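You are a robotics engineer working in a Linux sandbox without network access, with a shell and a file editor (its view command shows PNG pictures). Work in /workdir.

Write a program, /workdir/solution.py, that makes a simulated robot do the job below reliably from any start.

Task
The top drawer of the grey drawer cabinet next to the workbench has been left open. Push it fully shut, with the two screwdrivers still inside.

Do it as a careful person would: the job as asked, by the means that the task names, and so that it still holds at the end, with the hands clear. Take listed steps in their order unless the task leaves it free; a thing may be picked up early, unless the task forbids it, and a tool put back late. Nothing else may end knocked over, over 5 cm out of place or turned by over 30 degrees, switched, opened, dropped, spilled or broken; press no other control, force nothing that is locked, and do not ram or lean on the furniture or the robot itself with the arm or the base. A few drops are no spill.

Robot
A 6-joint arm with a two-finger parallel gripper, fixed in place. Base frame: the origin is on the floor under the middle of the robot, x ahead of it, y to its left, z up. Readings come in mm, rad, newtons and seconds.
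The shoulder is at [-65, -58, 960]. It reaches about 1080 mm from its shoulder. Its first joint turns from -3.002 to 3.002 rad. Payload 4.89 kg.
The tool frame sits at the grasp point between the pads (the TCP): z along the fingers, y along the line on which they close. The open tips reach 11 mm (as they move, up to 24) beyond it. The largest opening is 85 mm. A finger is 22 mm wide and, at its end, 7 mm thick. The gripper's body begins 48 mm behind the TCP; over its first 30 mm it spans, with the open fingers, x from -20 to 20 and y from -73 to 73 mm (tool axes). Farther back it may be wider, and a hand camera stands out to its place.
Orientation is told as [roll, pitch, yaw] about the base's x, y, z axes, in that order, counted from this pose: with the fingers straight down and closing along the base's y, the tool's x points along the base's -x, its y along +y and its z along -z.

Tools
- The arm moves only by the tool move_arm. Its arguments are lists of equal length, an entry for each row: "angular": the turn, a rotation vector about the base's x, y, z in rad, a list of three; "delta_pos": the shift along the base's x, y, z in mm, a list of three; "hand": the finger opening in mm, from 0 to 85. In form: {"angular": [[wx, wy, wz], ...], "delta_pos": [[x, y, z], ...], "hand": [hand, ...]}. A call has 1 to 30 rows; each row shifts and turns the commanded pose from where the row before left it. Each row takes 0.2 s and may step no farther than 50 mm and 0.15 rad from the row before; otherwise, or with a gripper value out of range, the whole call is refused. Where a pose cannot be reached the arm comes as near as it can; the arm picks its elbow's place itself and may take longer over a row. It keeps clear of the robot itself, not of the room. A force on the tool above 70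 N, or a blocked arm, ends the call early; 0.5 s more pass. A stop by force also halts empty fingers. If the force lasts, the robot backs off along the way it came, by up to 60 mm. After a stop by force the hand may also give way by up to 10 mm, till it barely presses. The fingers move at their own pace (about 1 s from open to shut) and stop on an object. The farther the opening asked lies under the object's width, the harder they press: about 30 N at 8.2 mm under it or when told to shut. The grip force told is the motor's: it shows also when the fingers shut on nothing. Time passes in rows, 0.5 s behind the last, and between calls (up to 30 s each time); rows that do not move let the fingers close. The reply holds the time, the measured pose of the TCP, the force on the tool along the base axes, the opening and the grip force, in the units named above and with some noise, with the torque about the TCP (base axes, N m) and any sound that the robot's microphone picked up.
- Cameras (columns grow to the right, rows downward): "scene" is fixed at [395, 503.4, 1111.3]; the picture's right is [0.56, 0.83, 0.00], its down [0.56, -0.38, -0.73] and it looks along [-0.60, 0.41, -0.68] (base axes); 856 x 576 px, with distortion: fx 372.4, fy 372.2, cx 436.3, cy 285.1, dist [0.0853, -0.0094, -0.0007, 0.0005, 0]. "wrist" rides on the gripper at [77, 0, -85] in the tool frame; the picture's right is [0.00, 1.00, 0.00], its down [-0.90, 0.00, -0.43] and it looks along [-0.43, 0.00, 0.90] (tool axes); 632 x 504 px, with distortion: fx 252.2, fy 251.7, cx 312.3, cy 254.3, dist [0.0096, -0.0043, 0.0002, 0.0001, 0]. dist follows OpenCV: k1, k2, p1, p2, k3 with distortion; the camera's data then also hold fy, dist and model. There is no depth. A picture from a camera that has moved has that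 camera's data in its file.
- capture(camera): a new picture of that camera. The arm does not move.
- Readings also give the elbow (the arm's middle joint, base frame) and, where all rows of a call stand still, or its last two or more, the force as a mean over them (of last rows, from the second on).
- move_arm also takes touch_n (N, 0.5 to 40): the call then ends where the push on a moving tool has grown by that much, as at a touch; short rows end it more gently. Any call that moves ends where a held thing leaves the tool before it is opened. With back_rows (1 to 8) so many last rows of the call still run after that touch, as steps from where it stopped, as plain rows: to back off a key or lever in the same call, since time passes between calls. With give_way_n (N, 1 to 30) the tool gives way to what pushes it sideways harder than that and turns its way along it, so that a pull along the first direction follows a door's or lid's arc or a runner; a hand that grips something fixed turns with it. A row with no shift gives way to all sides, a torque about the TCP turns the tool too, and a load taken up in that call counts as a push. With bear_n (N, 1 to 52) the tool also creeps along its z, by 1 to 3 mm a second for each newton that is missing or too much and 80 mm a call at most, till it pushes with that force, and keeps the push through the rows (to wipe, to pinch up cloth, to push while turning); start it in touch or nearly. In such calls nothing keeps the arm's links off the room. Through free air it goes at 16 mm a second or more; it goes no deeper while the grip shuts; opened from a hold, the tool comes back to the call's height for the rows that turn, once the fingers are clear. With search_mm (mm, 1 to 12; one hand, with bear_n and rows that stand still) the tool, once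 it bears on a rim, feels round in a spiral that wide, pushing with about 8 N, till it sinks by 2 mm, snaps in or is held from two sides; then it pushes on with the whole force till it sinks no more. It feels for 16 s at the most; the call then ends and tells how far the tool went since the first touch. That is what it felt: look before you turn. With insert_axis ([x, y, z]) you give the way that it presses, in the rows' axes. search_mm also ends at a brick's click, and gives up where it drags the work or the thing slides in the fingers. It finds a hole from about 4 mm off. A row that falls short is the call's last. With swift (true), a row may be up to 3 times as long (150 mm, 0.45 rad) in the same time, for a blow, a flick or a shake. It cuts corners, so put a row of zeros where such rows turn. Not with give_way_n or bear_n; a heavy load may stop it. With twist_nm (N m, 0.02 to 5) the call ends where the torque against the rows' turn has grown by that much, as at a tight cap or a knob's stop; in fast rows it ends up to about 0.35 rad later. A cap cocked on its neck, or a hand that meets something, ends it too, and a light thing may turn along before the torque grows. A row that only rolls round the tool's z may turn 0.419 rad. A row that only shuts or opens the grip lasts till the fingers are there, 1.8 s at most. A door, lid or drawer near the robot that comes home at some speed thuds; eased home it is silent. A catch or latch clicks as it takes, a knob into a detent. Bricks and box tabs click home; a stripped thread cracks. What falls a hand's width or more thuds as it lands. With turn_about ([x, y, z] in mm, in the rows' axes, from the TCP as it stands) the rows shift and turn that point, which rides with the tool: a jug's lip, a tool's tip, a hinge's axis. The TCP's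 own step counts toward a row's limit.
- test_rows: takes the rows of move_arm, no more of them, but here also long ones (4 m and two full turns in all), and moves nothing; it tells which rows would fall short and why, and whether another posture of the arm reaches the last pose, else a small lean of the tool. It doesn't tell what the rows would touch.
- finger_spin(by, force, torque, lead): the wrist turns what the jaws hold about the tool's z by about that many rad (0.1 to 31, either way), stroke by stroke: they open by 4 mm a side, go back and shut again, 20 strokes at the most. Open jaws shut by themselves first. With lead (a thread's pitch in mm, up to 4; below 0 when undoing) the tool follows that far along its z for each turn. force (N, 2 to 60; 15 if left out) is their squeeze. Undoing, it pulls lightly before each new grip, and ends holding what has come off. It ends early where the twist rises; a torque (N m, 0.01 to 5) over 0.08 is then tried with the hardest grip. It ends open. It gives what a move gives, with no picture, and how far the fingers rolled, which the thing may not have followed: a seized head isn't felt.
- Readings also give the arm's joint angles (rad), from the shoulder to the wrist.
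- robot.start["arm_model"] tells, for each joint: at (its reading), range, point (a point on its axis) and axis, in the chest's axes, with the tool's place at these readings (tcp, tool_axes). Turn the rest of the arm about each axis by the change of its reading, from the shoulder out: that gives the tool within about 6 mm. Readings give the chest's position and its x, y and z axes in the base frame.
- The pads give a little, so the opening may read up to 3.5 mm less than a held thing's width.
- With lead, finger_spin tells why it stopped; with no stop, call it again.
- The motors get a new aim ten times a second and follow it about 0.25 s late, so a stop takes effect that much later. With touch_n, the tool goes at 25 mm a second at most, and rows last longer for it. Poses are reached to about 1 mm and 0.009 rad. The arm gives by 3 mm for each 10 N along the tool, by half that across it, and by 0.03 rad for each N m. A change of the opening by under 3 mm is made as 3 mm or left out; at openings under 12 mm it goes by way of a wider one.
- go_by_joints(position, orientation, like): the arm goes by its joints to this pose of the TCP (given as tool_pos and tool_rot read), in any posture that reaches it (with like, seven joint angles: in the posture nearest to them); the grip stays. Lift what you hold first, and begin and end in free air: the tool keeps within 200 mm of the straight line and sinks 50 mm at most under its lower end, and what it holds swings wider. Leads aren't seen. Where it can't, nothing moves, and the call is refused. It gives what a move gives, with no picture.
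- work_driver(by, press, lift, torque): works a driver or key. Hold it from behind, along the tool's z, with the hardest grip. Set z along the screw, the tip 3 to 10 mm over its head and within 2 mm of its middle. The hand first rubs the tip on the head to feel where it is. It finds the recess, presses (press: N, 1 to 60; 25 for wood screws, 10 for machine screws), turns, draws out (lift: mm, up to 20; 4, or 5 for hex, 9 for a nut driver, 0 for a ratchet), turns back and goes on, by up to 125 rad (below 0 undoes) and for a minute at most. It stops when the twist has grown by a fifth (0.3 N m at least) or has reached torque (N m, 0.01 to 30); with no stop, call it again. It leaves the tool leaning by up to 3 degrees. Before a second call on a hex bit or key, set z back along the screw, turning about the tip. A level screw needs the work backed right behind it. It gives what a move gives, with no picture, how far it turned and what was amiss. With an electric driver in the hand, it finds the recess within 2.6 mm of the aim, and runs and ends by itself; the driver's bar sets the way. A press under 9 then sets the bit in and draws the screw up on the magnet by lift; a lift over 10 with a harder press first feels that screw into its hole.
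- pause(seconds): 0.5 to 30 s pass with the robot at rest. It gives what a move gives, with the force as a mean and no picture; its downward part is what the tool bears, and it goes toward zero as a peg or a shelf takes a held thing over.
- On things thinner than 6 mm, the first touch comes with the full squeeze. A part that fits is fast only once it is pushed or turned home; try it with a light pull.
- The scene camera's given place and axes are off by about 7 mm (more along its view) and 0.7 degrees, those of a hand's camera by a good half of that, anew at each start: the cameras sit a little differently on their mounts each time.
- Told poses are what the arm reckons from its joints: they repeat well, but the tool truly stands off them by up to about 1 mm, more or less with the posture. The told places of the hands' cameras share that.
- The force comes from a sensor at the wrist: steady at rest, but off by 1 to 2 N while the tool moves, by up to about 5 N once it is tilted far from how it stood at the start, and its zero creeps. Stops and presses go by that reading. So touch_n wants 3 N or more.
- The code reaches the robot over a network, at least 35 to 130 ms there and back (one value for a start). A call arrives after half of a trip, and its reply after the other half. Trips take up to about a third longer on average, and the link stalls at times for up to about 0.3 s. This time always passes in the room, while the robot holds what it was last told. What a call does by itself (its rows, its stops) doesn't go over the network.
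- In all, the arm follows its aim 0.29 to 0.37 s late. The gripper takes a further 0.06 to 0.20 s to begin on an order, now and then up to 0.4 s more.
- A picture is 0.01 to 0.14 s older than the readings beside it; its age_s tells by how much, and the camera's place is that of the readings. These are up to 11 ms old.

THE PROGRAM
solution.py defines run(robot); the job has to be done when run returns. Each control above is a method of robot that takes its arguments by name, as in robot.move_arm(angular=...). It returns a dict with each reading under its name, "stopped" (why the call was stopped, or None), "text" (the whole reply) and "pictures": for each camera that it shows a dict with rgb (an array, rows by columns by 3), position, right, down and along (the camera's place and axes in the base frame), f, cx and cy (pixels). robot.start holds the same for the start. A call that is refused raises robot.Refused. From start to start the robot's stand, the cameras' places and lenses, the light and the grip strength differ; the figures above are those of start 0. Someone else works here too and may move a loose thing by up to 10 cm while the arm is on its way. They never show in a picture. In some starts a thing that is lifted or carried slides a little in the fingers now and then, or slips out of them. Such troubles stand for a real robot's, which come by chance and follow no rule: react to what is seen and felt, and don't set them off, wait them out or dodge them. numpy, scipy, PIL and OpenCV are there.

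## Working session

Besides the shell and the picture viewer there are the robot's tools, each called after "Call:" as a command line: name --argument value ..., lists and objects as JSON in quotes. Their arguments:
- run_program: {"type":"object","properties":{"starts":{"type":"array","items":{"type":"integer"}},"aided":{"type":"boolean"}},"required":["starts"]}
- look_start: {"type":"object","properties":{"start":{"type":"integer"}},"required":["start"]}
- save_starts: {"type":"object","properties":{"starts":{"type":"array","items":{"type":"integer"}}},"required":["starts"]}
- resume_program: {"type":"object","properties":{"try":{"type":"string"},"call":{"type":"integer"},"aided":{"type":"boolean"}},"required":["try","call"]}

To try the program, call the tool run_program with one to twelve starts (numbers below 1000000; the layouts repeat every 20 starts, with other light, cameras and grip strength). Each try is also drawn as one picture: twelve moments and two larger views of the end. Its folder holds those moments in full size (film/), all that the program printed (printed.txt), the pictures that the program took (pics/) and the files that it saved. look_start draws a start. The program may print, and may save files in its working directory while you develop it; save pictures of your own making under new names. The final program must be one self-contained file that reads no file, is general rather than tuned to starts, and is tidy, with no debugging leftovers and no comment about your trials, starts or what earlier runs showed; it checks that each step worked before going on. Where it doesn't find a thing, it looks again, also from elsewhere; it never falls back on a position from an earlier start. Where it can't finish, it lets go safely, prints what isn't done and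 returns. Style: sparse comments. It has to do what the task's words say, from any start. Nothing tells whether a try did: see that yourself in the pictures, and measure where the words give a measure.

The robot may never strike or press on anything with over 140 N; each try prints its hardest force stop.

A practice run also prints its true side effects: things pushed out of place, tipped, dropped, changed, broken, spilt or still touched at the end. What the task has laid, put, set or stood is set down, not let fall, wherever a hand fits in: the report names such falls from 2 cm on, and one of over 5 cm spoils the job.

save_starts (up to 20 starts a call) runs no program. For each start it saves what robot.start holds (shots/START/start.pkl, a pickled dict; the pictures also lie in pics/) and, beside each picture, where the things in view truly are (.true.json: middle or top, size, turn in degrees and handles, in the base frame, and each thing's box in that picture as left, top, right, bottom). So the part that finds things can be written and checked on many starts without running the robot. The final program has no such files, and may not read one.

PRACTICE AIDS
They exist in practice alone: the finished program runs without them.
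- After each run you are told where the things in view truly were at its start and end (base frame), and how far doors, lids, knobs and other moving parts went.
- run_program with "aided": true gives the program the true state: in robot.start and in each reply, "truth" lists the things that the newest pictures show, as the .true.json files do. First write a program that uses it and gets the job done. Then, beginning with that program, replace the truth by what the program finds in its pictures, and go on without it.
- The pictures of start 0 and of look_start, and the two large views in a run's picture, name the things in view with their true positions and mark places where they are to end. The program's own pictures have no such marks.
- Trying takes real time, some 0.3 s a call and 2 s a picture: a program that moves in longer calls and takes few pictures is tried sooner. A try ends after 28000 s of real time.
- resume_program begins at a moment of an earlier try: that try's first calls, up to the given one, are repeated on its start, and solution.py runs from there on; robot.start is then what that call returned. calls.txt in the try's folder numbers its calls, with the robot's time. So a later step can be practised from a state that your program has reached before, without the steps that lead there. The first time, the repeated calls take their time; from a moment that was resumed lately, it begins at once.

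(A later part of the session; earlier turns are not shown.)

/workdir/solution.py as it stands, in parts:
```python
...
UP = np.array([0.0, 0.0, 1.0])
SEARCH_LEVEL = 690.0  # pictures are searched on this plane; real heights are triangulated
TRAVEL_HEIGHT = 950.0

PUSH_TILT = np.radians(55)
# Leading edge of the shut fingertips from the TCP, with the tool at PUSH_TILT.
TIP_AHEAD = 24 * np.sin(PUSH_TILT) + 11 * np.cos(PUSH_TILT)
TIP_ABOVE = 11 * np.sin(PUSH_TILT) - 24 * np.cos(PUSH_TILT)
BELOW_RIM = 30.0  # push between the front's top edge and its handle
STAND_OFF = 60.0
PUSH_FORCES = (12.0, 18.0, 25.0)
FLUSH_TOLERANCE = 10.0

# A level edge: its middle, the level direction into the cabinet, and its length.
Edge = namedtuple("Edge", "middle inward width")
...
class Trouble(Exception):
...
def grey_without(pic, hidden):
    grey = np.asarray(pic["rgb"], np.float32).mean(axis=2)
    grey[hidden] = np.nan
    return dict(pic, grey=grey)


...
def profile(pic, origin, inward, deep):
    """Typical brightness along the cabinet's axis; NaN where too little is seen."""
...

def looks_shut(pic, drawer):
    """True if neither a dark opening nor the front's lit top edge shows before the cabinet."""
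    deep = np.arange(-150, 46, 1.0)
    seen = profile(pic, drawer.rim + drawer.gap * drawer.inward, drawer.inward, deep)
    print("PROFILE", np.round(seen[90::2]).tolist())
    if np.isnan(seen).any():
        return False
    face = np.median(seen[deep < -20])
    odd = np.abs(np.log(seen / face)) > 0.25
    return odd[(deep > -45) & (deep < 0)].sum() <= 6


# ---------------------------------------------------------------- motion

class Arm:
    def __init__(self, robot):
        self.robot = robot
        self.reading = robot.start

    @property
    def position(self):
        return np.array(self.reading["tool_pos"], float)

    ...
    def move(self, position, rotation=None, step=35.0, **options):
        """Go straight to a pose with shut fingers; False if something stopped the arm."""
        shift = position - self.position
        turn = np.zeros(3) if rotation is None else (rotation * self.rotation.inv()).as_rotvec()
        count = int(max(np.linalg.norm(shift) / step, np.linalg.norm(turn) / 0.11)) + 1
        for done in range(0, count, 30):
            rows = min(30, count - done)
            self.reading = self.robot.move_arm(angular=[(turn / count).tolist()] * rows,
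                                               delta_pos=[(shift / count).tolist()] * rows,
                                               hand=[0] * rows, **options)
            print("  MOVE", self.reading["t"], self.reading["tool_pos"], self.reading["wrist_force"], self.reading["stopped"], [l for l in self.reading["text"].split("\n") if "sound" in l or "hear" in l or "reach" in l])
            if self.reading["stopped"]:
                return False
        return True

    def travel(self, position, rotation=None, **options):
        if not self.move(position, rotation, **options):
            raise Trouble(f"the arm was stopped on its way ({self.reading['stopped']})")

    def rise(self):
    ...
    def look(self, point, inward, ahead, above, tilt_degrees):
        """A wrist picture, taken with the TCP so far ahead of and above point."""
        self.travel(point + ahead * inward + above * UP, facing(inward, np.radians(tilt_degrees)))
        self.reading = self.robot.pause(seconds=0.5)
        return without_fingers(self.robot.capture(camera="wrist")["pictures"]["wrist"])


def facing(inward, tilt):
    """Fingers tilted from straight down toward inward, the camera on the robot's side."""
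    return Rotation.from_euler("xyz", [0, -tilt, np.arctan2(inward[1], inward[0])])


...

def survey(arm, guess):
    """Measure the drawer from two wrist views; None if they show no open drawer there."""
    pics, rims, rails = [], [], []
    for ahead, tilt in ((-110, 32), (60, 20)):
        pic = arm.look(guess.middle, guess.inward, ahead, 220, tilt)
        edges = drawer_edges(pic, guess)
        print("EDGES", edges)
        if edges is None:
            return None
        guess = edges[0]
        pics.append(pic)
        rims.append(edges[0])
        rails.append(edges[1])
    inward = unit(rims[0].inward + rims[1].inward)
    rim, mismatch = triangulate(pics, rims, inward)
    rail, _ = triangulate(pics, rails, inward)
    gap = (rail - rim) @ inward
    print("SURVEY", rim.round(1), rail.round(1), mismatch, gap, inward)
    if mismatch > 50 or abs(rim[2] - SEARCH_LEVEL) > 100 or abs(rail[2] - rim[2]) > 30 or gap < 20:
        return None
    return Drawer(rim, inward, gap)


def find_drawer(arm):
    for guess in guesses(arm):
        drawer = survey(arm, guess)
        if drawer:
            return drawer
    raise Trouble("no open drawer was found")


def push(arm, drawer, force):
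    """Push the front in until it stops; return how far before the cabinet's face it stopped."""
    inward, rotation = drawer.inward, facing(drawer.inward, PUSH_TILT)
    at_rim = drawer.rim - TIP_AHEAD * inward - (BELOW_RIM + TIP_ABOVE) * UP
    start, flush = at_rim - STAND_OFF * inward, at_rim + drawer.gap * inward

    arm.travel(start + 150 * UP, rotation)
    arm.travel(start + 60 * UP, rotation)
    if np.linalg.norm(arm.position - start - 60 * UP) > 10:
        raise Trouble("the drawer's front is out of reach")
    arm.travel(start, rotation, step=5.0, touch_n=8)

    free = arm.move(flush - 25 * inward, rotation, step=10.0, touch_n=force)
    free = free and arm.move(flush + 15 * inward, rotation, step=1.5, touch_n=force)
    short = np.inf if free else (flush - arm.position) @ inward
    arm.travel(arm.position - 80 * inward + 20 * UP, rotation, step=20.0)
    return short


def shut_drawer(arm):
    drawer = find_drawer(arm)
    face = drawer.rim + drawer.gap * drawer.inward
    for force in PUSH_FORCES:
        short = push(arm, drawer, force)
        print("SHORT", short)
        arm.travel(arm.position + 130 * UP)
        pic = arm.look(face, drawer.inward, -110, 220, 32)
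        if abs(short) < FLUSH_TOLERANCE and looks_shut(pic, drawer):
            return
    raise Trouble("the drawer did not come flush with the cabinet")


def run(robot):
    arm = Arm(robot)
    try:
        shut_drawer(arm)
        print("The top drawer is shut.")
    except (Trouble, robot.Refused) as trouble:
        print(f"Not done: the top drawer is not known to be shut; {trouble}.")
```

Call:
run_program --starts '[43,57,7,12,14,6]'

```text
start 43: the program ran to its end; ended at 37 s after 18 calls; force stops 0; side effects: none; picture: runs/007_start43/film.png
truly, at the start (base frame, mm): top drawer middle [180.0, 853.0, 592.0], slid to 200.0 (shut 0.0, open 395.0); flat screwdriver middle [186.0, 819.0, 558.0], turned 20.0 degrees; new filter cartridge middle [522.0, 834.0, 765.0], turned 0.0 degrees; wiping cloth middle [160.0, 1015.0, 720.0], its own corners [[89.0, 936.0, 720.0], [239.0, 944.0, 720.0], [231.0, 1094.0, 720.0], [81.0, 1086.0, 720.0]], 100% lying open
truly, at the end (base frame, mm): top drawer middle [180.0, 1053.0, 592.0], slid to -0.0 (shut 0.0, open 395.0); wiping cloth middle [160.0, 1015.0, 720.0], its own corners [[89.0, 936.0, 720.0], [239.0, 944.0, 720.0], [231.0, 1094.0, 720.0], [81.0, 1086.0, 720.0]], 100% lying open; new filter cartridge middle [522.0, 834.0, 765.0], turned 0.0 degrees; pliers middle [508.0, 1041.0, 768.0], turned 90.0 degrees
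truly, parts that move: top drawer slides from 0 (shut) to 395 (open) mm: 200 at the start, -0 to 200 on the way, -0 at the end; second drawer slides from 0 (shut) to 395 (open) mm: 0 at the start, 0 to 0 on the way, 0 at the end; bottom middle parts cabinet drawer slides from 0 (shut) to 125 (open) mm: 0 at the start, 0 to 0 on the way, 0 at the end; bottom right parts cabinet drawer slides from 0 (shut) to 125 (open) mm: 0 at the start, 0 to 0 on the way, 0 at the end; middle middle parts cabinet drawer slides from 0 (shut) to 125 (open) mm: 0 at the start, 0 to 0 on the way, 0 at the end; third drawer slides from 0 (shut) to 395 (open) mm: 0 at the start, 0 to 0 on the way, 0 at the end; bottom left parts cabinet drawer slides from 0 (shut) to 125 (open) mm: 0 at the start, 0 to 0 on the way, 0 at the end
  MOVE 1.9 [207.5, 610.0, 950.2] [-0.1, -0.3, -0.8] None []
  MOVE 6.3 [164.2, 668.9, 909.7] [0.3, 0.5, -1.2] None []
EDGES (Edge(middle=array([189.99999519, 736.83195036, 690.        ]), inward=array([0.00219292, 0.9999976 , 0.        ]), width=np.float64(360.0)), Edge(middle=array([190.41445677, 925.83149591, 690.        ]), inward=array([-4.78420717e-04,  9.99999886e-01,  0.00000000e+00]), width=np.float64(360.0)))
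  MOVE 9.2 [189.9, 797.0, 909.2] [-0.2, 0.0, -0.9] None []
EDGES (Edge(middle=array([195.99997631, 735.21318272, 690.        ]), inward=array([0.00344191, 0.99999408, 0.        ]), width=np.float64(340.0)), Edge(middle=array([196.64601668, 922.91040975, 690.        ]), inward=array([0.00257796, 0.99999668, 0.        ]), width=np.float64(340.0)))
SURVEY [192.8 734.8 692.8] [193.2 919.1 694.6] 6.2625737135937305 184.29235039658087 [0.00281741 0.99999603 0.        ]
  MOVE 12.4 [192.6, 649.3, 818.0] [-1.1, 0.5, -1.1] None []
  MOVE 13.7 [192.1, 648.7, 727.7] [-1.3, 0.4, -0.6] None []
  MOVE 16.9 [192.2, 649.1, 667.7] [-1.1, 0.5, -1.0] None []
  MOVE 26.4 [192.6, 867.9, 668.1] [-1.1, -2.4, -1.1] None []
  MOVE 30.9 [192.9, 891.4, 667.9] [-1.2, -0.8, -0.8] stopped in row 20: the force on the tool changed by as much as was asked; the commanded pose now lies on the row's line, as far along as the tool got ['heard: click']
  MOVE 32.6 [192.4, 811.4, 688.3] [-1.3, 0.7, -1.3] None []
SHORT 1.7456638625903138
  MOVE 34.0 [192.3, 811.3, 817.4] [-1.2, 0.4, -1.2] None []
  MOVE 35.5 [193.3, 809.1, 913.8] [-0.5, 0.0, -1.2] None []
PROFILE [90.0, 91.0, 91.0, 91.0, 95.0, 96.0, 95.0, 94.0, 95.0, 97.0, 97.0, 98.0, 98.0, 98.0, 98.0, 99.0, 99.0, 100.0, 100.0, 100.0, 100.0, 100.0, 101.0, 101.0, 100.0, 100.0, 101.0, 101.0, 100.0, 108.0, 120.0, 109.0, 100.0, 103.0, 103.0, 103.0, 103.0, 103.0, 104.0, 104.0, 107.0, 132.0, 162.0, 167.0, 164.0, 163.0, 164.0, 164.0, 164.0, 164.0, 165.0, 165.0, 165.0]
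The top drawer is shut.

start 57: the program ran to its end; ended at 37 s after 17 calls; force stops 0; side effects: none; picture: runs/007_start57/film.png
truly, at the start (base frame, mm): top drawer middle [230.0, 853.0, 592.0], slid to 200.0 (shut 0.0, open 395.0); flat screwdriver middle [236.0, 819.0, 558.0], turned 20.0 degrees; wiping cloth middle [210.0, 1015.0, 720.0], its own corners [[139.0, 936.0, 720.0], [289.0, 944.0, 720.0], [281.0, 1094.0, 720.0], [131.0, 1086.0, 720.0]], 100% lying open; new filter cartridge middle [572.0, 834.0, 765.0], turned 0.0 degrees
truly, at the end (base frame, mm): top drawer middle [230.0, 1053.0, 592.0], slid to -0.0 (shut 0.0, open 395.0); wiping cloth middle [210.0, 1015.0, 720.0], its own corners [[139.0, 936.0, 720.0], [289.0, 944.0, 720.0], [281.0, 1094.0, 720.0], [131.0, 1086.0, 720.0]], 100% lying open; new filter cartridge middle [572.0, 834.0, 765.0], turned 0.0 degrees; pliers middle [558.0, 1041.0, 768.0], turned 90.0 degrees
truly, parts that move: top drawer slides from 0 (shut) to 395 (open) mm: 200 at the start, -0 to 200 on the way, -0 at the end; second drawer slides from 0 (shut) to 395 (open) mm: 0 at the start, 0 to 0 on the way, 0 at the end; bottom middle parts cabinet drawer slides from 0 (shut) to 125 (open) mm: 0 at the start, 0 to 0 on the way, 0 at the end; middle middle parts cabinet drawer slides from 0 (shut) to 125 (open) mm: 0 at the start, 0 to 0 on the way, 0 at the end; bottom left parts cabinet drawer slides from 0 (shut) to 125 (open) mm: 0 at the start, 0 to 0 on the way, 0 at the end
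  MOVE 1.6 [207.3, 593.0, 950.1] [-0.1, 0.0, -0.1] None []
  MOVE 5.7 [324.7, 618.5, 909.6] [0.2, 0.1, 0.5] None []
EDGES (Edge(middle=array([246.94056432, 738.94512533, 690.        ]), inward=array([0.00522009, 0.99998638, 0.        ]), width=np.float64(330.0)), Edge(middle=array([247.92194175, 926.94256387, 690.        ]), inward=array([0.00522009, 0.99998638, 0.        ]), width=np.float64(330.0)))
  MOVE 9.0 [246.8, 799.4, 910.3] [0.7, 0.4, 0.3] None []
EDGES (Edge(middle=array([242.99999921, 737.6751345 , 690.        ]), inward=array([7.23489686e-04, 9.99999738e-01, 0.00000000e+00]), width=np.float64(338.0)), Edge(middle=array([243.13403518, 922.93822084, 690.        ]), inward=array([0.00347194, 0.99999397, 0.        ]), width=np.float64(338.0)))
SURVEY [245.2 737.4 691.6] [246.3 919.1 694.7] 4.427976093203278 181.63455706279927 [0.0029718  0.99999558 0.        ]
  MOVE 12.3 [244.6, 650.9, 816.5] [1.5, 0.3, 0.9] None []
  MOVE 13.7 [245.7, 652.2, 726.2] [1.3, 0.4, 1.1] None []
  MOVE 16.8 [244.5, 650.7, 666.6] [1.3, 0.6, 0.7] None []
  MOVE 26.3 [246.4, 868.2, 666.4] [2.4, -2.7, 0.8] None []
  MOVE 30.7 [246.4, 890.9, 665.8] [1.7, -1.2, 0.4] stopped in row 19: the force on the tool changed by as much as was asked; the commanded pose now lies on the row's line, as far along as the tool got ['heard: click']
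  MOVE 32.4 [246.5, 810.9, 685.9] [1.5, 0.9, 0.7] None []
SHORT 2.2003966324279376
  MOVE 34.0 [247.0, 810.9, 816.7] [1.4, 0.4, 0.2] None []
  MOVE 35.5 [245.5, 808.9, 911.2] [0.6, 0.1, 0.1] None []
PROFILE [104.0, 105.0, 106.0, 105.0, 106.0, 110.0, 112.0, 109.0, 110.0, 111.0, 112.0, 113.0, 114.0, 114.0, 116.0, 115.0, 116.0, 116.0, 117.0, 116.0, 117.0, 117.0, 118.0, 118.0, 118.0, 118.0, 118.0, 118.0, 118.0, 117.0, 120.0, 136.0, 126.0, 113.0, 116.0, 120.0, 120.0, 120.0, 120.0, 121.0, 121.0, 121.0, 129.0, 165.0, 195.0, 194.0, 190.0, 189.0, 189.0, 190.0, 190.0, 191.0, 191.0]
The top drawer is shut.

start 7: the program ran to its end; ended at 38 s after 17 calls; force stops 0; side effects: none; picture: runs/007_start7/film.png
truly, at the start (base frame, mm): top drawer middle [180.0, 853.0, 592.0], slid to 200.0 (shut 0.0, open 395.0)
truly, at the end (base frame, mm): top drawer middle [180.0, 1053.0, 592.0], slid to -0.0 (shut 0.0, open 395.0); wiping cloth middle [160.0, 1015.0, 720.0], its own corners [[89.0, 936.0, 720.0], [239.0, 944.0, 720.0], [231.0, 1094.0, 720.0], [81.0, 1086.0, 720.0]], 100% lying open; new filter cartridge middle [522.0, 834.0, 765.0], turned 0.0 degrees; pliers middle [508.0, 1041.0, 768.0], turned 90.0 degrees
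truly, parts that move: top drawer slides from 0 (shut) to 395 (open) mm: 200 at the start, -0 to 200 on the way, -0 at the end; bottom middle parts cabinet drawer slides from 0 (shut) to 125 (open) mm: 0 at the start, 0 to 0 on the way, 0 at the end; middle middle parts cabinet drawer slides from 0 (shut) to 125 (open) mm: 0 at the start, 0 to 0 on the way, 0 at the end
  MOVE 2.0 [399.6, 395.4, 949.9] [0.1, 0.2, -0.3] None []
  MOVE 6.0 [192.6, 605.4, 909.5] [0.5, -0.3, -1.2] None []
EDGES (Edge(middle=array([181.00000011, 735.06616222, 690.        ]), inward=array([-1.73380707e-04,  9.99999985e-01,  0.00000000e+00]), width=np.float64(378.0)), Edge(middle=array([180.96635969, 929.09247619, 690.        ]), inward=array([-0.00320985,  0.99999485,  0.        ]), width=np.float64(378.0)))
  MOVE 9.4 [180.5, 794.7, 910.1] [0.7, -0.3, -1.2] None []
EDGES (Edge(middle=array([194.99999288, 730.03713095, 690.        ]), inward=array([0.00113768, 0.99999935, 0.        ]), width=np.float64(350.0)), Edge(middle=array([195.2189181 , 922.46889896, 690.        ]), inward=array([0.00451001, 0.99998983, 0.        ]), width=np.float64(350.0)))
SURVEY [188.  729.2 696.1] [188.1 916.3 697.4] 13.398007131370573 187.0860074129465 [4.82147945e-04 9.99999884e-01 0.00000000e+00]
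  MOVE 12.8 [188.5, 642.9, 820.2] [1.1, -1.0, -1.6] None []
  MOVE 14.1 [187.9, 643.7, 731.0] [1.2, -0.8, -1.9] None []
  MOVE 17.5 [188.1, 643.5, 671.2] [1.2, -0.4, -1.7] None []
  MOVE 27.0 [187.8, 863.4, 671.4] [1.5, -4.3, -2.1] None []
  MOVE 32.1 [187.7, 891.3, 670.3] [1.0, -2.3, -1.7] stopped in row 23: the force on the tool changed by as much as was asked; the commanded pose now lies on the row's line, as far along as the tool got ['heard: click']
  MOVE 33.9 [188.1, 811.5, 691.6] [1.1, -0.4, -1.7] None []
SHORT -0.9459361697594232
  MOVE 35.4 [188.0, 811.5, 820.9] [0.5, -0.8, -1.9] None []
  MOVE 37.0 [188.3, 806.2, 915.5] [0.8, -0.2, -1.6] None []
PROFILE [113.0, 112.0, 114.0, 118.0, 118.0, 117.0, 117.0, 119.0, 119.0, 120.0, 120.0, 121.0, 121.0, 122.0, 122.0, 122.0, 122.0, 123.0, 123.0, 124.0, 124.0, 124.0, 123.0, 123.0, 124.0, 124.0, 124.0, 122.0, 139.0, 151.0, 128.0, 119.0, 124.0, 125.0, 125.0, 126.0, 127.0, 127.0, 127.0, 130.0, 175.0, 209.0, 203.0, 201.0, 201.0, 200.0, 200.0, 200.0, 200.0, 200.0, 201.0, 202.0, 204.0]
The top drawer is shut.

start 12: the program ran to its end; ended at 37 s after 17 calls; force stops 0; side effects: none; picture: runs/007_start12/film.png
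truly, at the start (base frame, mm): top drawer middle [180.0, 803.0, 592.0], slid to 200.0 (shut 0.0, open 395.0)
truly, at the end (base frame, mm): top drawer middle [180.0, 1003.0, 592.0], slid to -0.0 (shut 0.0, open 395.0); wiping cloth middle [160.0, 965.0, 720.0], its own corners [[89.0, 886.0, 720.0], [239.0, 894.0, 720.0], [231.0, 1044.0, 720.0], [81.0, 1036.0, 720.0]], 100% lying open; new filter cartridge middle [522.0, 784.0, 765.0], turned 0.0 degrees; pliers middle [508.0, 991.0, 768.0], turned 90.0 degrees
truly, parts that move: top drawer slides from 0 (shut) to 395 (open) mm: 200 at the start, -0 to 200 on the way, -0 at the end; bottom right parts cabinet drawer slides from 0 (shut) to 125 (open) mm: 0 at the start, 0 to 0 on the way, 0 at the end; middle middle parts cabinet drawer slides from 0 (shut) to 125 (open) mm: 0 at the start, 0 to 0 on the way, 0 at the end
  MOVE 1.7 [469.1, 298.7, 949.7] [-0.6, 0.7, -0.4] None []
  MOVE 5.8 [196.3, 570.4, 910.8] [-0.2, 0.2, -0.3] None []
EDGES (Edge(middle=array([177.00024221, 691.65808063, 690.        ]), inward=array([-0.00831878,  0.9999654 ,  0.        ]), width=np.float64(370.0)), Edge(middle=array([175.4477106 , 878.28144869, 690.        ]), inward=array([-0.01562299,  0.99987795,  0.        ]), width=np.float64(370.0)))
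  MOVE 9.3 [176.1, 751.9, 909.8] [0.5, 0.1, -0.6] None []
EDGES (Edge(middle=array([189.99991024, 689.11792622, 690.        ]), inward=array([-0.00546997,  0.99998504,  0.        ]), width=np.float64(344.0)), Edge(middle=array([188.97588627, 876.32337255, 690.        ]), inward=array([-0.00790903,  0.99996872,  0.        ]), width=np.float64(344.0)))
SURVEY [183.5 688.6 693.4] [182.3 874.2 692.5] 12.598887918972048 185.64719031833545 [-0.00689438  0.99997623  0.        ]
  MOVE 12.7 [184.0, 603.0, 818.1] [1.1, 0.5, -0.2] None []
  MOVE 14.0 [184.5, 602.8, 727.9] [0.6, 0.4, -1.1] None []
  MOVE 17.1 [184.4, 602.7, 668.3] [0.6, 0.7, -0.8] None []
  MOVE 26.6 [182.8, 822.7, 668.5] [2.0, -2.6, -1.1] None []
  MOVE 30.6 [181.8, 841.1, 668.1] [0.5, -1.3, -0.5] stopped in row 17: the force on the tool changed by as much as was asked; the commanded pose now lies on the row's line, as far along as the tool got ['heard: click']
  MOVE 32.3 [183.4, 761.6, 688.1] [1.3, 0.7, 0.3] None []
SHORT 7.168492751464594
  MOVE 33.9 [182.9, 760.9, 818.4] [1.3, 0.5, -0.4] None []
  MOVE 35.4 [182.9, 764.4, 912.6] [0.5, 0.8, -0.6] None []
PROFILE [87.0, 86.0, 87.0, 90.0, 91.0, 91.0, 90.0, 91.0, 91.0, 92.0, 93.0, 93.0, 94.0, 93.0, 94.0, 94.0, 95.0, 95.0, 95.0, 95.0, 96.0, 96.0, 96.0, 96.0, 96.0, 97.0, 96.0, 96.0, 101.0, 116.0, 104.0, 92.0, 97.0, 98.0, 99.0, 98.0, 98.0, 99.0, 100.0, 100.0, 113.0, 150.0, 165.0, 160.0, 159.0, 158.0, 158.0, 160.0, 160.0, 160.0, 159.0, 159.0, 162.0]
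The top drawer is shut.

start 14: the program ran to its end; ended at 37 s after 17 calls; force stops 0; side effects: none; picture: runs/007_start14/film.png
truly, at the start (base frame, mm): top drawer middle [180.0, 853.0, 592.0], slid to 200.0 (shut 0.0, open 395.0); flat screwdriver middle [186.0, 819.0, 558.0], turned 20.0 degrees; wiping cloth middle [160.0, 1015.0, 720.0], its own corners [[89.0, 936.0, 720.0], [239.0, 944.0, 720.0], [231.0, 1094.0, 720.0], [81.0, 1086.0, 720.0]], 100% lying open
truly, at the end (base frame, mm): top drawer middle [180.0, 1053.0, 592.0], slid to -0.0 (shut 0.0, open 395.0); wiping cloth middle [160.0, 1015.0, 720.0], its own corners [[89.0, 936.0, 720.0], [239.0, 944.0, 720.0], [231.0, 1094.0, 720.0], [81.0, 1086.0, 720.0]], 100% lying open; new filter cartridge middle [522.0, 834.0, 765.0], turned 0.0 degrees; pliers middle [508.0, 1041.0, 768.0], turned 90.0 degrees
truly, parts that move: top drawer slides from 0 (shut) to 395 (open) mm: 200 at the start, -0 to 200 on the way, -0 at the end; bottom middle parts cabinet drawer slides from 0 (shut) to 125 (open) mm: 0 at the start, 0 to 0 on the way, 0 at the end; middle middle parts cabinet drawer slides from 0 (shut) to 125 (open) mm: 0 at the start, 0 to 0 on the way, 0 at the end
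  MOVE 1.8 [68.2, 639.0, 950.4] [-0.7, -0.1, -0.2] None []
  MOVE 5.8 [192.6, 618.1, 909.3] [-0.6, 0.6, -1.5] None []
EDGES (Edge(middle=array([182.13945819, 744.27849874, 690.        ]), inward=array([-0.01093091,  0.99994026,  0.        ]), width=np.float64(368.0)), Edge(middle=array([180.10650519, 930.24940287, 690.        ]), inward=array([-0.01395496,  0.99990262,  0.        ]), width=np.float64(368.0)))
  MOVE 9.2 [181.4, 804.1, 910.1] [-0.4, 0.0, -1.0] None []
EDGES (Edge(middle=array([195.99988167, 742.03431277, 690.        ]), inward=array([-0.00769167,  0.99997042,  0.        ]), width=np.float64(340.0)), Edge(middle=array([194.58139736, 926.44714164, 690.        ]), inward=array([-0.00844479,  0.99996434,  0.        ]), width=np.float64(340.0)))
SURVEY [189.1 741.6 693. ] [187.4 922.7 694.5] 13.597816325351332 181.1400451020084 [-0.0093113   0.99995665  0.        ]
  MOVE 12.5 [189.7, 655.9, 817.5] [-0.3, 0.6, -1.3] None []
  MOVE 13.9 [190.5, 655.8, 728.3] [-0.4, 0.4, -1.7] None []
  MOVE 17.3 [190.4, 655.3, 667.2] [-0.7, 0.2, -0.8] None []
  MOVE 26.6 [187.9, 869.8, 667.5] [-0.3, -3.0, -1.3] None []
  MOVE 30.7 [188.2, 891.1, 667.2] [0.2, -1.4, -1.4] stopped in row 18: the force on the tool changed by as much as was asked; the commanded pose now lies on the row's line, as far along as the tool got ['heard: click']
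  MOVE 32.5 [188.5, 811.0, 686.6] [-0.3, 1.2, -1.4] None []
SHORT 5.627332437651041
  MOVE 34.0 [189.0, 811.0, 816.8] [-0.2, 0.5, -1.9] None []
  MOVE 35.6 [187.3, 813.0, 913.0] [-0.2, 0.3, -1.0] None []
PROFILE [82.0, 82.0, 83.0, 84.0, 84.0, 86.0, 87.0, 87.0, 86.0, 87.0, 88.0, 89.0, 89.0, 89.0, 89.0, 90.0, 90.0, 90.0, 91.0, 91.0, 90.0, 91.0, 91.0, 91.0, 91.0, 91.0, 92.0, 92.0, 92.0, 92.0, 96.0, 105.0, 102.0, 94.0, 92.0, 93.0, 94.0, 94.0, 94.0, 94.0, 94.0, 98.0, 114.0, 140.0, 154.0, 155.0, 153.0, 152.0, 153.0, 153.0, 153.0, 153.0, 153.0]
The top drawer is shut.

start 6: the program ran to its end; ended at 37 s after 17 calls; force stops 0; side effects: none; picture: runs/007_start6/film.png
truly, at the start (base frame, mm): top drawer middle [230.0, 853.0, 592.0], slid to 200.0 (shut 0.0, open 395.0); flat screwdriver middle [236.0, 819.0, 558.0], turned 20.0 degrees
truly, at the end (base frame, mm): top drawer middle [230.0, 1053.0, 592.0], slid to -0.0 (shut 0.0, open 395.0); wiping cloth middle [210.0, 1015.0, 720.0], its own corners [[139.0, 936.0, 720.0], [289.0, 944.0, 720.0], [281.0, 1094.0, 720.0], [131.0, 1086.0, 720.0]], 100% lying open; new filter cartridge middle [572.0, 834.0, 765.0], turned 0.0 degrees; pliers middle [558.0, 1041.0, 768.0], turned 90.0 degrees
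truly, parts that move: top drawer slides from 0 (shut) to 395 (open) mm: 200 at the start, -0 to 200 on the way, -0 at the end; bottom middle parts cabinet drawer slides from 0 (shut) to 125 (open) mm: 0 at the start, 0 to 0 on the way, 0 at the end; middle middle parts cabinet drawer slides from 0 (shut) to 125 (open) mm: 0 at the start, 0 to 0 on the way, 0 at the end
  MOVE 2.0 [252.4, 489.3, 949.7] [0.0, -0.1, -0.8] None []
  MOVE 6.0 [231.8, 618.4, 911.1] [-0.2, -0.7, -0.1] None []
EDGES (Edge(middle=array([228.93790961, 739.1332484 , 690.        ]), inward=array([0.00879293, 0.99996134, 0.        ]), width=np.float64(370.0)), Edge(middle=array([230.55991416, 923.59309751, 690.        ]), inward=array([0.02347472, 0.99972443, 0.        ]), width=np.float64(370.0)))
  MOVE 9.4 [229.2, 798.8, 909.7] [0.0, -0.3, 0.0] None []
EDGES (Edge(middle=array([241.99996303, 736.73425673, 690.        ]), inward=array([0.0035104 , 0.99999384, 0.        ]), width=np.float64(344.0)), Edge(middle=array([242.65354591, 922.91770007, 690.        ]), inward=array([0.01069555, 0.9999428 , 0.        ]), width=np.float64(344.0)))
SURVEY [235.4 736.3 693. ] [236.6 922.4 690.7] 12.884743950459727 186.0049388442526 [0.00615169 0.99998108 0.        ]
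  MOVE 12.8 [234.4, 651.0, 818.2] [-0.6, -0.4, 0.4] None []
  MOVE 14.2 [234.9, 650.0, 727.3] [-0.6, 0.1, 0.0] None []
  MOVE 17.3 [235.2, 650.6, 668.0] [-1.3, 0.2, 0.4] None []
  MOVE 26.8 [235.0, 870.1, 667.3] [-1.5, -3.6, 0.1] None []
  MOVE 31.0 [236.2, 891.1, 667.7] [-0.7, -2.2, -1.2] stopped in row 18: the force on the tool changed by as much as was asked; the commanded pose now lies on the row's line, as far along as the tool got ['heard: click']
  MOVE 32.7 [235.9, 811.0, 687.9] [-0.9, 0.1, 0.4] None []
SHORT 5.283786467700949
  MOVE 34.3 [236.2, 811.3, 817.6] [-0.7, -0.1, 0.1] None []
  MOVE 35.8 [235.6, 811.6, 912.9] [-0.4, -0.7, -0.5] None []
PROFILE [94.0, 94.0, 95.0, 99.0, 99.0, 97.0, 98.0, 99.0, 99.0, 100.0, 100.0, 101.0, 102.0, 102.0, 102.0, 103.0, 103.0, 104.0, 103.0, 104.0, 105.0, 104.0, 104.0, 104.0, 104.0, 105.0, 105.0, 106.0, 113.0, 120.0, 117.0, 106.0, 105.0, 107.0, 108.0, 107.0, 108.0, 108.0, 109.0, 117.0, 142.0, 167.0, 172.0, 169.0, 168.0, 168.0, 168.0, 169.0, 169.0, 169.0, 169.0, 169.0, 171.0]
The top drawer is shut.
```

```bash
cd /workdir; python3 - <<'E'
s=open('solution.py').read()
import re
s=''.join(l for l in s.splitlines(True) if not re.match(r'\s*print\("(  MOVE|EDGES|SURVEY|SHORT|PROFILE)',l))
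a=s.index('def looks_shut');b=s.index('# ---------------------------------------------------------------- motion')
s=s[:a]+'''def looks_shut(pic, face, inward):
    """True if neither a dark opening nor the front's lit top edge shows before the cabinet."""
    deep = np.arange(-100, 61, 1.0)
    seen = profile(pic, face, inward, deep)
    if np.isnan(seen).any():
        return False
    front, cabinet_top = np.median(seen[deep < -20]), np.median(seen[deep > 35])
    odd = np.abs(np.log((seen + 1) / (front + 1))) > 0.25
    return front > 0.38 * cabinet_top and odd[(deep > -45) & (deep < 0)].sum() <= 6


'''+s[b:]
s=s.replace('''FLUSH_TOLERANCE = 10.0
''','''FLUSH_TOLERANCE = 10.0  # doubled when the catch is heard
''')
s=s.replace('''        self.reading = robot.start

''','''        self.reading = robot.start
        self.heard_click = False

''')
s=s.replace('''            if self.reading["stopped"]:
                return False
''','''            self.heard_click |= "click" in self.reading["text"]
            if self.reading["stopped"]:
                return False
''')
s=s.replace('''        if not self.move(position, rotation, **options):
            raise Trouble(f"the arm was stopped on its way ({self.reading['stopped']})")
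''','''        """Move through free air; if anything is met, back away from it."""
        origin = self.position
        if not self.move(position, rotation, **options):
            reason, way_back = self.reading["stopped"], origin - self.position
            self.move(self.position + way_back * 60 / max(np.linalg.norm(way_back), 60))
            raise Trouble(f"the arm was stopped on its way ({reason})")
''')
s=s.replace('''def survey(arm, guess):
''','''def survey(arm, guess):
''')
a=s.index('def push(')
s=s[:a]+'''def push(arm, drawer, force):
    """Push the front in until it stops; True if it stopped flush with the cabinet."""
    inward, rotation = drawer.inward, facing(drawer.inward, PUSH_TILT)
    at_rim = drawer.rim - TIP_AHEAD * inward - (BELOW_RIM + TIP_ABOVE) * UP
    start, flush = at_rim - STAND_OFF * inward, at_rim + drawer.gap * inward

    arm.travel(start + 150 * UP, rotation)
    arm.travel(start + 60 * UP, rotation)
    if np.linalg.norm(arm.position - start - 60 * UP) > 10:
        raise Trouble("the drawer's front is out of reach")

    arm.heard_click = False
    at_front = arm.move(start, rotation, step=5.0, touch_n=8)
    nearly_in = at_front and arm.move(flush - 25 * inward, rotation, step=10.0, touch_n=force)
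    at_stop = nearly_in and not arm.move(flush + 20 * inward, rotation, step=1.5, touch_n=force)
    short = (flush - arm.position) @ inward

    if at_front:
        arm.travel(arm.position - 80 * inward + 20 * UP, rotation, step=20.0)
    arm.travel(arm.position + 130 * UP)
    return at_stop and abs(short) < FLUSH_TOLERANCE * (2 if arm.heard_click else 1)


def shut_drawer(arm):
    drawer = find_drawer(arm)
    for attempt, force in enumerate(PUSH_FORCES):
        if attempt:
            drawer = survey(arm, Edge(drawer.rim, drawer.inward, None)) or drawer
        felt_shut = push(arm, drawer, force)
        face = drawer.rim + drawer.gap * drawer.inward
        pic = arm.look(face, drawer.inward, *FAR_VIEW)
        if felt_shut and looks_shut(pic, face, drawer.inward):
            return
    raise Trouble("it did not come flush with the cabinet")


def run(robot):
    arm = Arm(robot)
    try:
        shut_drawer(arm)
        print("The top drawer is shut.")
    except (Trouble, robot.Refused) as trouble:
        print(f"Not done, the top drawer may still be open: {trouble}.")
'''
s=s.replace('''    for ahead, tilt in ((-110, 32), (60, 20)):
        pic = arm.look(guess.middle, guess.inward, ahead, 220, tilt)
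''','''    for view in (FAR_VIEW, NEAR_VIEW):
        pic = arm.look(guess.middle, guess.inward, *view)
''')
s=s.replace('''TRAVEL_HEIGHT = 950.0
''','''TRAVEL_HEIGHT = 950.0
# Wrist views of an edge: the TCP's distance ahead of it and above it, and the tilt in degrees.
FAR_VIEW = (-110, 220, 32)
NEAR_VIEW = (60, 220, 20)
''')
open('dev/main.py','w').write(s)
E
cp dev/main.py solution.py; cat >> solution.py <<'E'


def without_hand(pic, position, rotation):
    return grey_without(pic, np.ones(np.shape(pic["rgb"])[:2], bool))

def run(robot):
    arm = Arm(robot)
    drawer = find_drawer(arm)
    print(drawer, arm.reading["t"])
    inward, rotation = drawer.inward, facing(drawer.inward, PUSH_TILT)
    at_rim = drawer.rim - TIP_AHEAD * inward - (BELOW_RIM + TIP_ABOVE) * UP
    start, flush = at_rim - STAND_OFF * inward, at_rim + drawer.gap * inward
    face = drawer.rim + drawer.gap * drawer.inward
    for left in (230, 150, 80, 40, 25, 18, 12, 8):
        arm.travel(start + 150 * UP, rotation); arm.travel(start, rotation)
        arm.heard_click=False
        arm.move(flush - (left+20) * inward, rotation, step=10.0) if left<200 else 0
        arm.move(flush - left * inward, rotation, step=2.0)
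        y=arm.position[1]
        arm.travel(arm.position - 80 * inward + 20 * UP, rotation, step=20.0)
        arm.travel(arm.position + 130 * UP)
        pic = arm.look(face, drawer.inward, *FAR_VIEW)
        r=robot.capture(camera='wrist')
        deep = np.arange(-100, 61, 1.0); seen = profile(pic, face, inward, deep)
        print(left, y, [t['now'] for t in r['truth'] if t['name']=='top drawer'], looks_shut(pic, face, inward), arm.heard_click, round(np.median(seen[deep < -20])/np.median(seen[deep > 35]),2), seen[70:110:2].round().astype(int).tolist())
E
```

```text
(no output)
```

Call:
run_program --starts '[16,19]' --aided true

```text
start 16: the program ran to its end; ended at 146 s after 90 calls; force stops 0; side effects: none; picture: runs/008_start16/film.png
truly, at the start (base frame, mm): top drawer middle [180.0, 853.0, 592.0], slid to 200.0 (shut 0.0, open 395.0)
truly, at the end (base frame, mm): top drawer middle [180.0, 1046.0, 592.0], slid to 6.9 (shut 0.0, open 395.0); wiping cloth middle [160.0, 1015.0, 720.0], its own corners [[89.0, 936.0, 720.0], [239.0, 944.0, 720.0], [231.0, 1094.0, 720.0], [81.0, 1086.0, 720.0]], 100% lying open; new filter cartridge middle [522.0, 834.0, 765.0], turned 0.0 degrees; pliers middle [508.0, 1041.0, 768.0], turned 90.0 degrees
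truly, parts that move: top drawer slides from 0 (shut) to 395 (open) mm: 200 at the start, 6.9 to 200 on the way, 6.9 at the end; second drawer slides from 0 (shut) to 395 (open) mm: 0 at the start, 0 to 0 on the way, 0 at the end; bottom middle parts cabinet drawer slides from 0 (shut) to 125 (open) mm: 0 at the start, 0 to 0 on the way, 0 at the end; bottom right parts cabinet drawer slides from 0 (shut) to 125 (open) mm: 0 at the start, 0 to 0 on the way, 0 at the end; third drawer slides from 0 (shut) to 395 (open) mm: 0 at the start, 0 to 0 on the way, 0 at the end; bottom left parts cabinet drawer slides from 0 (shut) to 125 (open) mm: 0 at the start, 0 to 0 on the way, 0 at the end; middle middle parts cabinet drawer slides from 0 (shut) to 125 (open) mm: 0 at the start, 0 to 0 on the way, 0 at the end
Drawer(rim=array([190.83752679, 731.65019113, 694.57811011]), inward=array([-0.0026114 ,  0.99999659,  0.        ]), gap=np.float64(186.09824550712855)) 13.4
230 661.6 [200.0] False False 0.17 [10, 8, 8, 7, 7, 7, 6, 6, 6, 5, 5, 5, 4, 4, 3, 22, 68, 91, 90, 89]
150 742.1 [148.9] False False 0.18 [12, 12, 11, 11, 10, 9, 8, 8, 7, 7, 6, 6, 6, 6, 5, 21, 75, 102, 102, 102]
80 811.0 [80.0] False False 0.17 [11, 10, 10, 9, 8, 8, 8, 8, 7, 7, 6, 6, 6, 5, 4, 21, 69, 96, 99, 98]
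40 851.4 [39.5] False False 0.55 [157, 159, 125, 29, 6, 7, 6, 6, 6, 5, 5, 4, 4, 4, 3, 12, 59, 95, 98, 97]
25 866.4 [24.6] False False 0.55 [101, 112, 149, 169, 163, 161, 160, 158, 157, 135, 53, 5, 4, 4, 3, 21, 75, 103, 103, 102]
18 873.4 [17.8] False False 0.54 [104, 104, 105, 104, 110, 143, 169, 166, 160, 157, 152, 149, 144, 73, 6, 28, 85, 106, 107, 107]
12 879.6 [11.4] False False 0.54 [90, 90, 90, 90, 90, 90, 91, 94, 116, 140, 138, 129, 124, 117, 111, 100, 87, 88, 91, 91]
8 884.3 [6.9] False False 0.53 [103, 103, 103, 103, 103, 104, 104, 104, 105, 106, 125, 152, 149, 132, 125, 114, 100, 102, 104, 106]

start 19: the program ran to its end; ended at 147 s after 90 calls; force stops 0; side effects: none; picture: runs/008_start19/film.png
truly, at the start (base frame, mm): top drawer middle [180.0, 853.0, 592.0], slid to 200.0 (shut 0.0, open 395.0)
truly, at the end (base frame, mm): top drawer middle [180.0, 1043.0, 592.0], slid to 10.1 (shut 0.0, open 395.0); wiping cloth middle [160.0, 1015.0, 720.0], its own corners [[89.0, 936.0, 720.0], [239.0, 944.0, 720.0], [231.0, 1094.0, 720.0], [81.0, 1086.0, 720.0]], 100% lying open; new filter cartridge middle [522.0, 834.0, 765.0], turned 0.0 degrees; pliers middle [508.0, 1041.0, 768.0], turned 90.0 degrees
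truly, parts that move: top drawer slides from 0 (shut) to 395 (open) mm: 200 at the start, 10.1 to 200 on the way, 10.1 at the end; second drawer slides from 0 (shut) to 395 (open) mm: 0 at the start, 0 to 0 on the way, 0 at the end; bottom right parts cabinet drawer slides from 0 (shut) to 125 (open) mm: 0 at the start, 0 to 0 on the way, 0 at the end; third drawer slides from 0 (shut) to 395 (open) mm: 0 at the start, 0 to 0 on the way, 0 at the end
Drawer(rim=array([188.32959564, 730.70132707, 694.23901635]), inward=array([-0.0091647,  0.999958 ,  0.       ]), gap=np.float64(184.67002949410414)) 13.5
230 660.1 [200.0] False False 0.21 [16, 16, 16, 16, 16, 15, 14, 14, 13, 13, 14, 13, 13, 12, 12, 12, 43, 84, 89, 88]
150 739.2 [151.7] False False 0.21 [17, 17, 17, 16, 16, 16, 16, 15, 15, 14, 14, 14, 14, 14, 14, 14, 34, 73, 84, 84]
80 808.7 [82.3] False False 0.19 [17, 16, 16, 16, 15, 15, 15, 15, 15, 14, 14, 14, 15, 15, 15, 12, 36, 76, 83, 83]
40 849.0 [42.1] False False 0.55 [154, 121, 41, 15, 16, 16, 16, 17, 16, 17, 17, 16, 16, 16, 15, 17, 41, 83, 95, 94]
25 863.2 [27.8] False False 0.55 [99, 129, 141, 136, 135, 135, 134, 135, 109, 35, 10, 12, 12, 12, 12, 15, 43, 76, 82, 82]
18 870.9 [20.2] False False 0.54 [90, 90, 90, 92, 114, 141, 144, 139, 136, 133, 131, 121, 77, 21, 11, 19, 53, 83, 88, 89]
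12 876.4 [14.5] False False 0.54 [85, 85, 85, 84, 85, 85, 88, 110, 133, 130, 122, 120, 116, 114, 105, 62, 50, 79, 85, 85]
8 880.9 [10.1] False False 0.54 [84, 85, 85, 85, 85, 85, 85, 85, 86, 101, 124, 126, 115, 110, 105, 97, 85, 80, 83, 84]
```

```bash
cd /workdir; cp dev/main.py solution.py; python3 -m pyflakes solution.py 2>/dev/null; python3 -c "import solution"; sed -n '1,32p;185,400p' solution.py
```

```text
"""Push the open top drawer of the cabinet shut with the closed fingertips."""
from collections import namedtuple

import cv2
import numpy as np
from scipy.ndimage import binary_closing, gaussian_filter1d, label, uniform_filter1d
from scipy.spatial.transform import Rotation

UP = np.array([0.0, 0.0, 1.0])
SEARCH_LEVEL = 690.0  # pictures are searched on this plane; real heights are triangulated
TRAVEL_HEIGHT = 950.0
# Wrist views of an edge: the TCP's distance ahead of it and above it, and the tilt in degrees.
FAR_VIEW = (-110, 220, 32)
NEAR_VIEW = (60, 220, 20)

PUSH_TILT = np.radians(55)
# Leading edge of the shut fingertips from the TCP, with the tool at PUSH_TILT.
TIP_AHEAD = 24 * np.sin(PUSH_TILT) + 11 * np.cos(PUSH_TILT)
TIP_ABOVE = 11 * np.sin(PUSH_TILT) - 24 * np.cos(PUSH_TILT)
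BELOW_RIM = 30.0  # push between the front's top edge and its handle
STAND_OFF = 60.0
PUSH_FORCES = (12.0, 18.0, 25.0)
FLUSH_TOLERANCE = 10.0  # doubled when the catch is heard

# A level edge: its middle, the level direction into the cabinet, and its length.
Edge = namedtuple("Edge", "middle inward width")
# Inner top edge of the drawer's front, and how far behind it the cabinet's face lies.
Drawer = namedtuple("Drawer", "rim inward gap")


class Trouble(Exception):
    pass
        if np.linalg.norm(rough.middle - guess.middle) > 220:
            continue
        rim = trace(pic, rough, -1)
        rim = rim and with_ends(pic, rim)
        rail = rim and cabinet_edge(pic, rim)
        if rail and rim.width > 220 and rail.inward @ rim.inward > np.cos(np.radians(5)):
            return rim, rail
    return None


def triangulate(pics, edges, inward):
    """Middle of a level edge seen from two places, and how far the two views disagree."""
    eyes = [np.asarray(pic["position"], float) for pic in pics]
    rays = [edge.middle - eye for edge, eye in zip(edges, eyes)]
    section = np.array([inward, UP])
    lengths = np.linalg.lstsq(section @ np.array([rays[0], -rays[1]]).T,
                              section @ (eyes[1] - eyes[0]), rcond=None)[0]
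    first, second = (eye + length * ray for eye, length, ray in zip(eyes, lengths, rays))
    return (first + second) / 2, np.linalg.norm(first - second)


def looks_shut(pic, face, inward):
    """True if neither a dark opening nor the front's lit top edge shows before the cabinet."""
    deep = np.arange(-100, 61, 1.0)
    seen = profile(pic, face, inward, deep)
    if np.isnan(seen).any():
        return False
    front, cabinet_top = np.median(seen[deep < -20]), np.median(seen[deep > 35])
    odd = np.abs(np.log((seen + 1) / (front + 1))) > 0.25
    return front > 0.38 * cabinet_top and odd[(deep > -45) & (deep < 0)].sum() <= 6


# ---------------------------------------------------------------- motion

class Arm:
    def __init__(self, robot):
        self.robot = robot
        self.reading = robot.start
        self.heard_click = False

    @property
    def position(self):
        return np.array(self.reading["tool_pos"], float)

    @property
    def rotation(self):
        return Rotation.from_euler("xyz", self.reading["tool_rot"])

    def move(self, position, rotation=None, step=35.0, **options):
        """Go straight to a pose with shut fingers; False if something stopped the arm."""
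        shift = position - self.position
        turn = np.zeros(3) if rotation is None else (rotation * self.rotation.inv()).as_rotvec()
        count = int(max(np.linalg.norm(shift) / step, np.linalg.norm(turn) / 0.11)) + 1
        for done in range(0, count, 30):
            rows = min(30, count - done)
            self.reading = self.robot.move_arm(angular=[(turn / count).tolist()] * rows,
                                               delta_pos=[(shift / count).tolist()] * rows,
                                               hand=[0] * rows, **options)
            self.heard_click |= "click" in self.reading["text"]
            if self.reading["stopped"]:
                return False
        return True

    def travel(self, position, rotation=None, **options):
        """Move through free air; if anything is met, back away from it."""
        origin = self.position
        if not self.move(position, rotation, **options):
            reason, way_back = self.reading["stopped"], origin - self.position
            self.move(self.position + way_back * 60 / max(np.linalg.norm(way_back), 60))
            raise Trouble(f"the arm was stopped on its way ({reason})")

    def rise(self):
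        self.travel(self.position + max(TRAVEL_HEIGHT - self.position[2], 0) * UP)

    def scene_picture(self):
        pic = self.robot.capture(camera="scene")["pictures"]["scene"]
        return without_hand(pic, self.position, self.rotation)

    def look(self, point, inward, ahead, above, tilt_degrees):
        """A wrist picture, taken with the TCP so far ahead of and above point."""
        self.travel(point + ahead * inward + above * UP, facing(inward, np.radians(tilt_degrees)))
        self.reading = self.robot.pause(seconds=0.5)
        return without_fingers(self.robot.capture(camera="wrist")["pictures"]["wrist"])


def facing(inward, tilt):
    """Fingers tilted from straight down toward inward, the camera on the robot's side."""
    return Rotation.from_euler("xyz", [0, -tilt, np.arctan2(inward[1], inward[0])])


# ---------------------------------------------------------------- the job

def guesses(arm):
    """Places where the drawer may be: from the scene camera, then from a look round."""
    first = without_hand(arm.robot.start["pictures"]["scene"], arm.position, arm.rotation)
    arm.rise()
    yield from rough_rims(first)[:2]
    yield from rough_rims(arm.scene_picture())[:2]
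    side = 1 if arm.position[1] > 0 else -1
    for angle in np.radians([80, 45, 10, -25, -60]):
        pic = arm.look(TRAVEL_HEIGHT * UP, heading(side * angle), 520, 30, 25)
        yield from rough_rims(pic)[:2]
        yield from rough_rims(arm.scene_picture())[:1]


def survey(arm, guess):
    """Measure the drawer from two wrist views; None if they show no open drawer there."""
    pics, rims, rails = [], [], []
    for view in (FAR_VIEW, NEAR_VIEW):
        pic = arm.look(guess.middle, guess.inward, *view)
        edges = drawer_edges(pic, guess)
        if edges is None:
            return None
        guess = edges[0]
        pics.append(pic)
        rims.append(edges[0])
        rails.append(edges[1])
    inward = unit(rims[0].inward + rims[1].inward)
    rim, mismatch = triangulate(pics, rims, inward)
    rail, _ = triangulate(pics, rails, inward)
    gap = (rail - rim) @ inward
    if mismatch > 50 or abs(rim[2] - SEARCH_LEVEL) > 100 or abs(rail[2] - rim[2]) > 30 or gap < 20:
        return None
    return Drawer(rim, inward, gap)


def find_drawer(arm):
    for guess in guesses(arm):
        drawer = survey(arm, guess)
        if drawer:
            return drawer
    raise Trouble("no open drawer was found")


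def push(arm, drawer, force):
    """Push the front in until it stops; True if it stopped flush with the cabinet."""
    inward, rotation = drawer.inward, facing(drawer.inward, PUSH_TILT)
    at_rim = drawer.rim - TIP_AHEAD * inward - (BELOW_RIM + TIP_ABOVE) * UP
    start, flush = at_rim - STAND_OFF * inward, at_rim + drawer.gap * inward

    arm.travel(start + 150 * UP, rotation)
    arm.travel(start + 60 * UP, rotation)
    if np.linalg.norm(arm.position - start - 60 * UP) > 10:
        raise Trouble("the drawer's front is out of reach")

    arm.heard_click = False
    at_front = arm.move(start, rotation, step=5.0, touch_n=8)
    nearly_in = at_front and arm.move(flush - 25 * inward, rotation, step=10.0, touch_n=force)
    at_stop = nearly_in and not arm.move(flush + 20 * inward, rotation, step=1.5, touch_n=force)
    short = (flush - arm.position) @ inward

    if at_front:
        arm.travel(arm.position - 80 * inward + 20 * UP, rotation, step=20.0)
    arm.travel(arm.position + 130 * UP)
    return at_stop and abs(short) < FLUSH_TOLERANCE * (2 if arm.heard_click else 1)


def shut_drawer(arm):
    drawer = find_drawer(arm)
    for attempt, force in enumerate(PUSH_FORCES):
        if attempt:
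            drawer = survey(arm, Edge(drawer.rim, drawer.inward, None)) or drawer
        felt_shut = push(arm, drawer, force)
        face = drawer.rim + drawer.gap * drawer.inward
        pic = arm.look(face, drawer.inward, *FAR_VIEW)
        if felt_shut and looks_shut(pic, face, drawer.inward):
            return
    raise Trouble("it did not come flush with the cabinet")


def run(robot):
    arm = Arm(robot)
    try:
        shut_drawer(arm)
        print("The top drawer is shut.")
    except (Trouble, robot.Refused) as trouble:
        print(f"Not done, the top drawer may still be open: {trouble}.")
```

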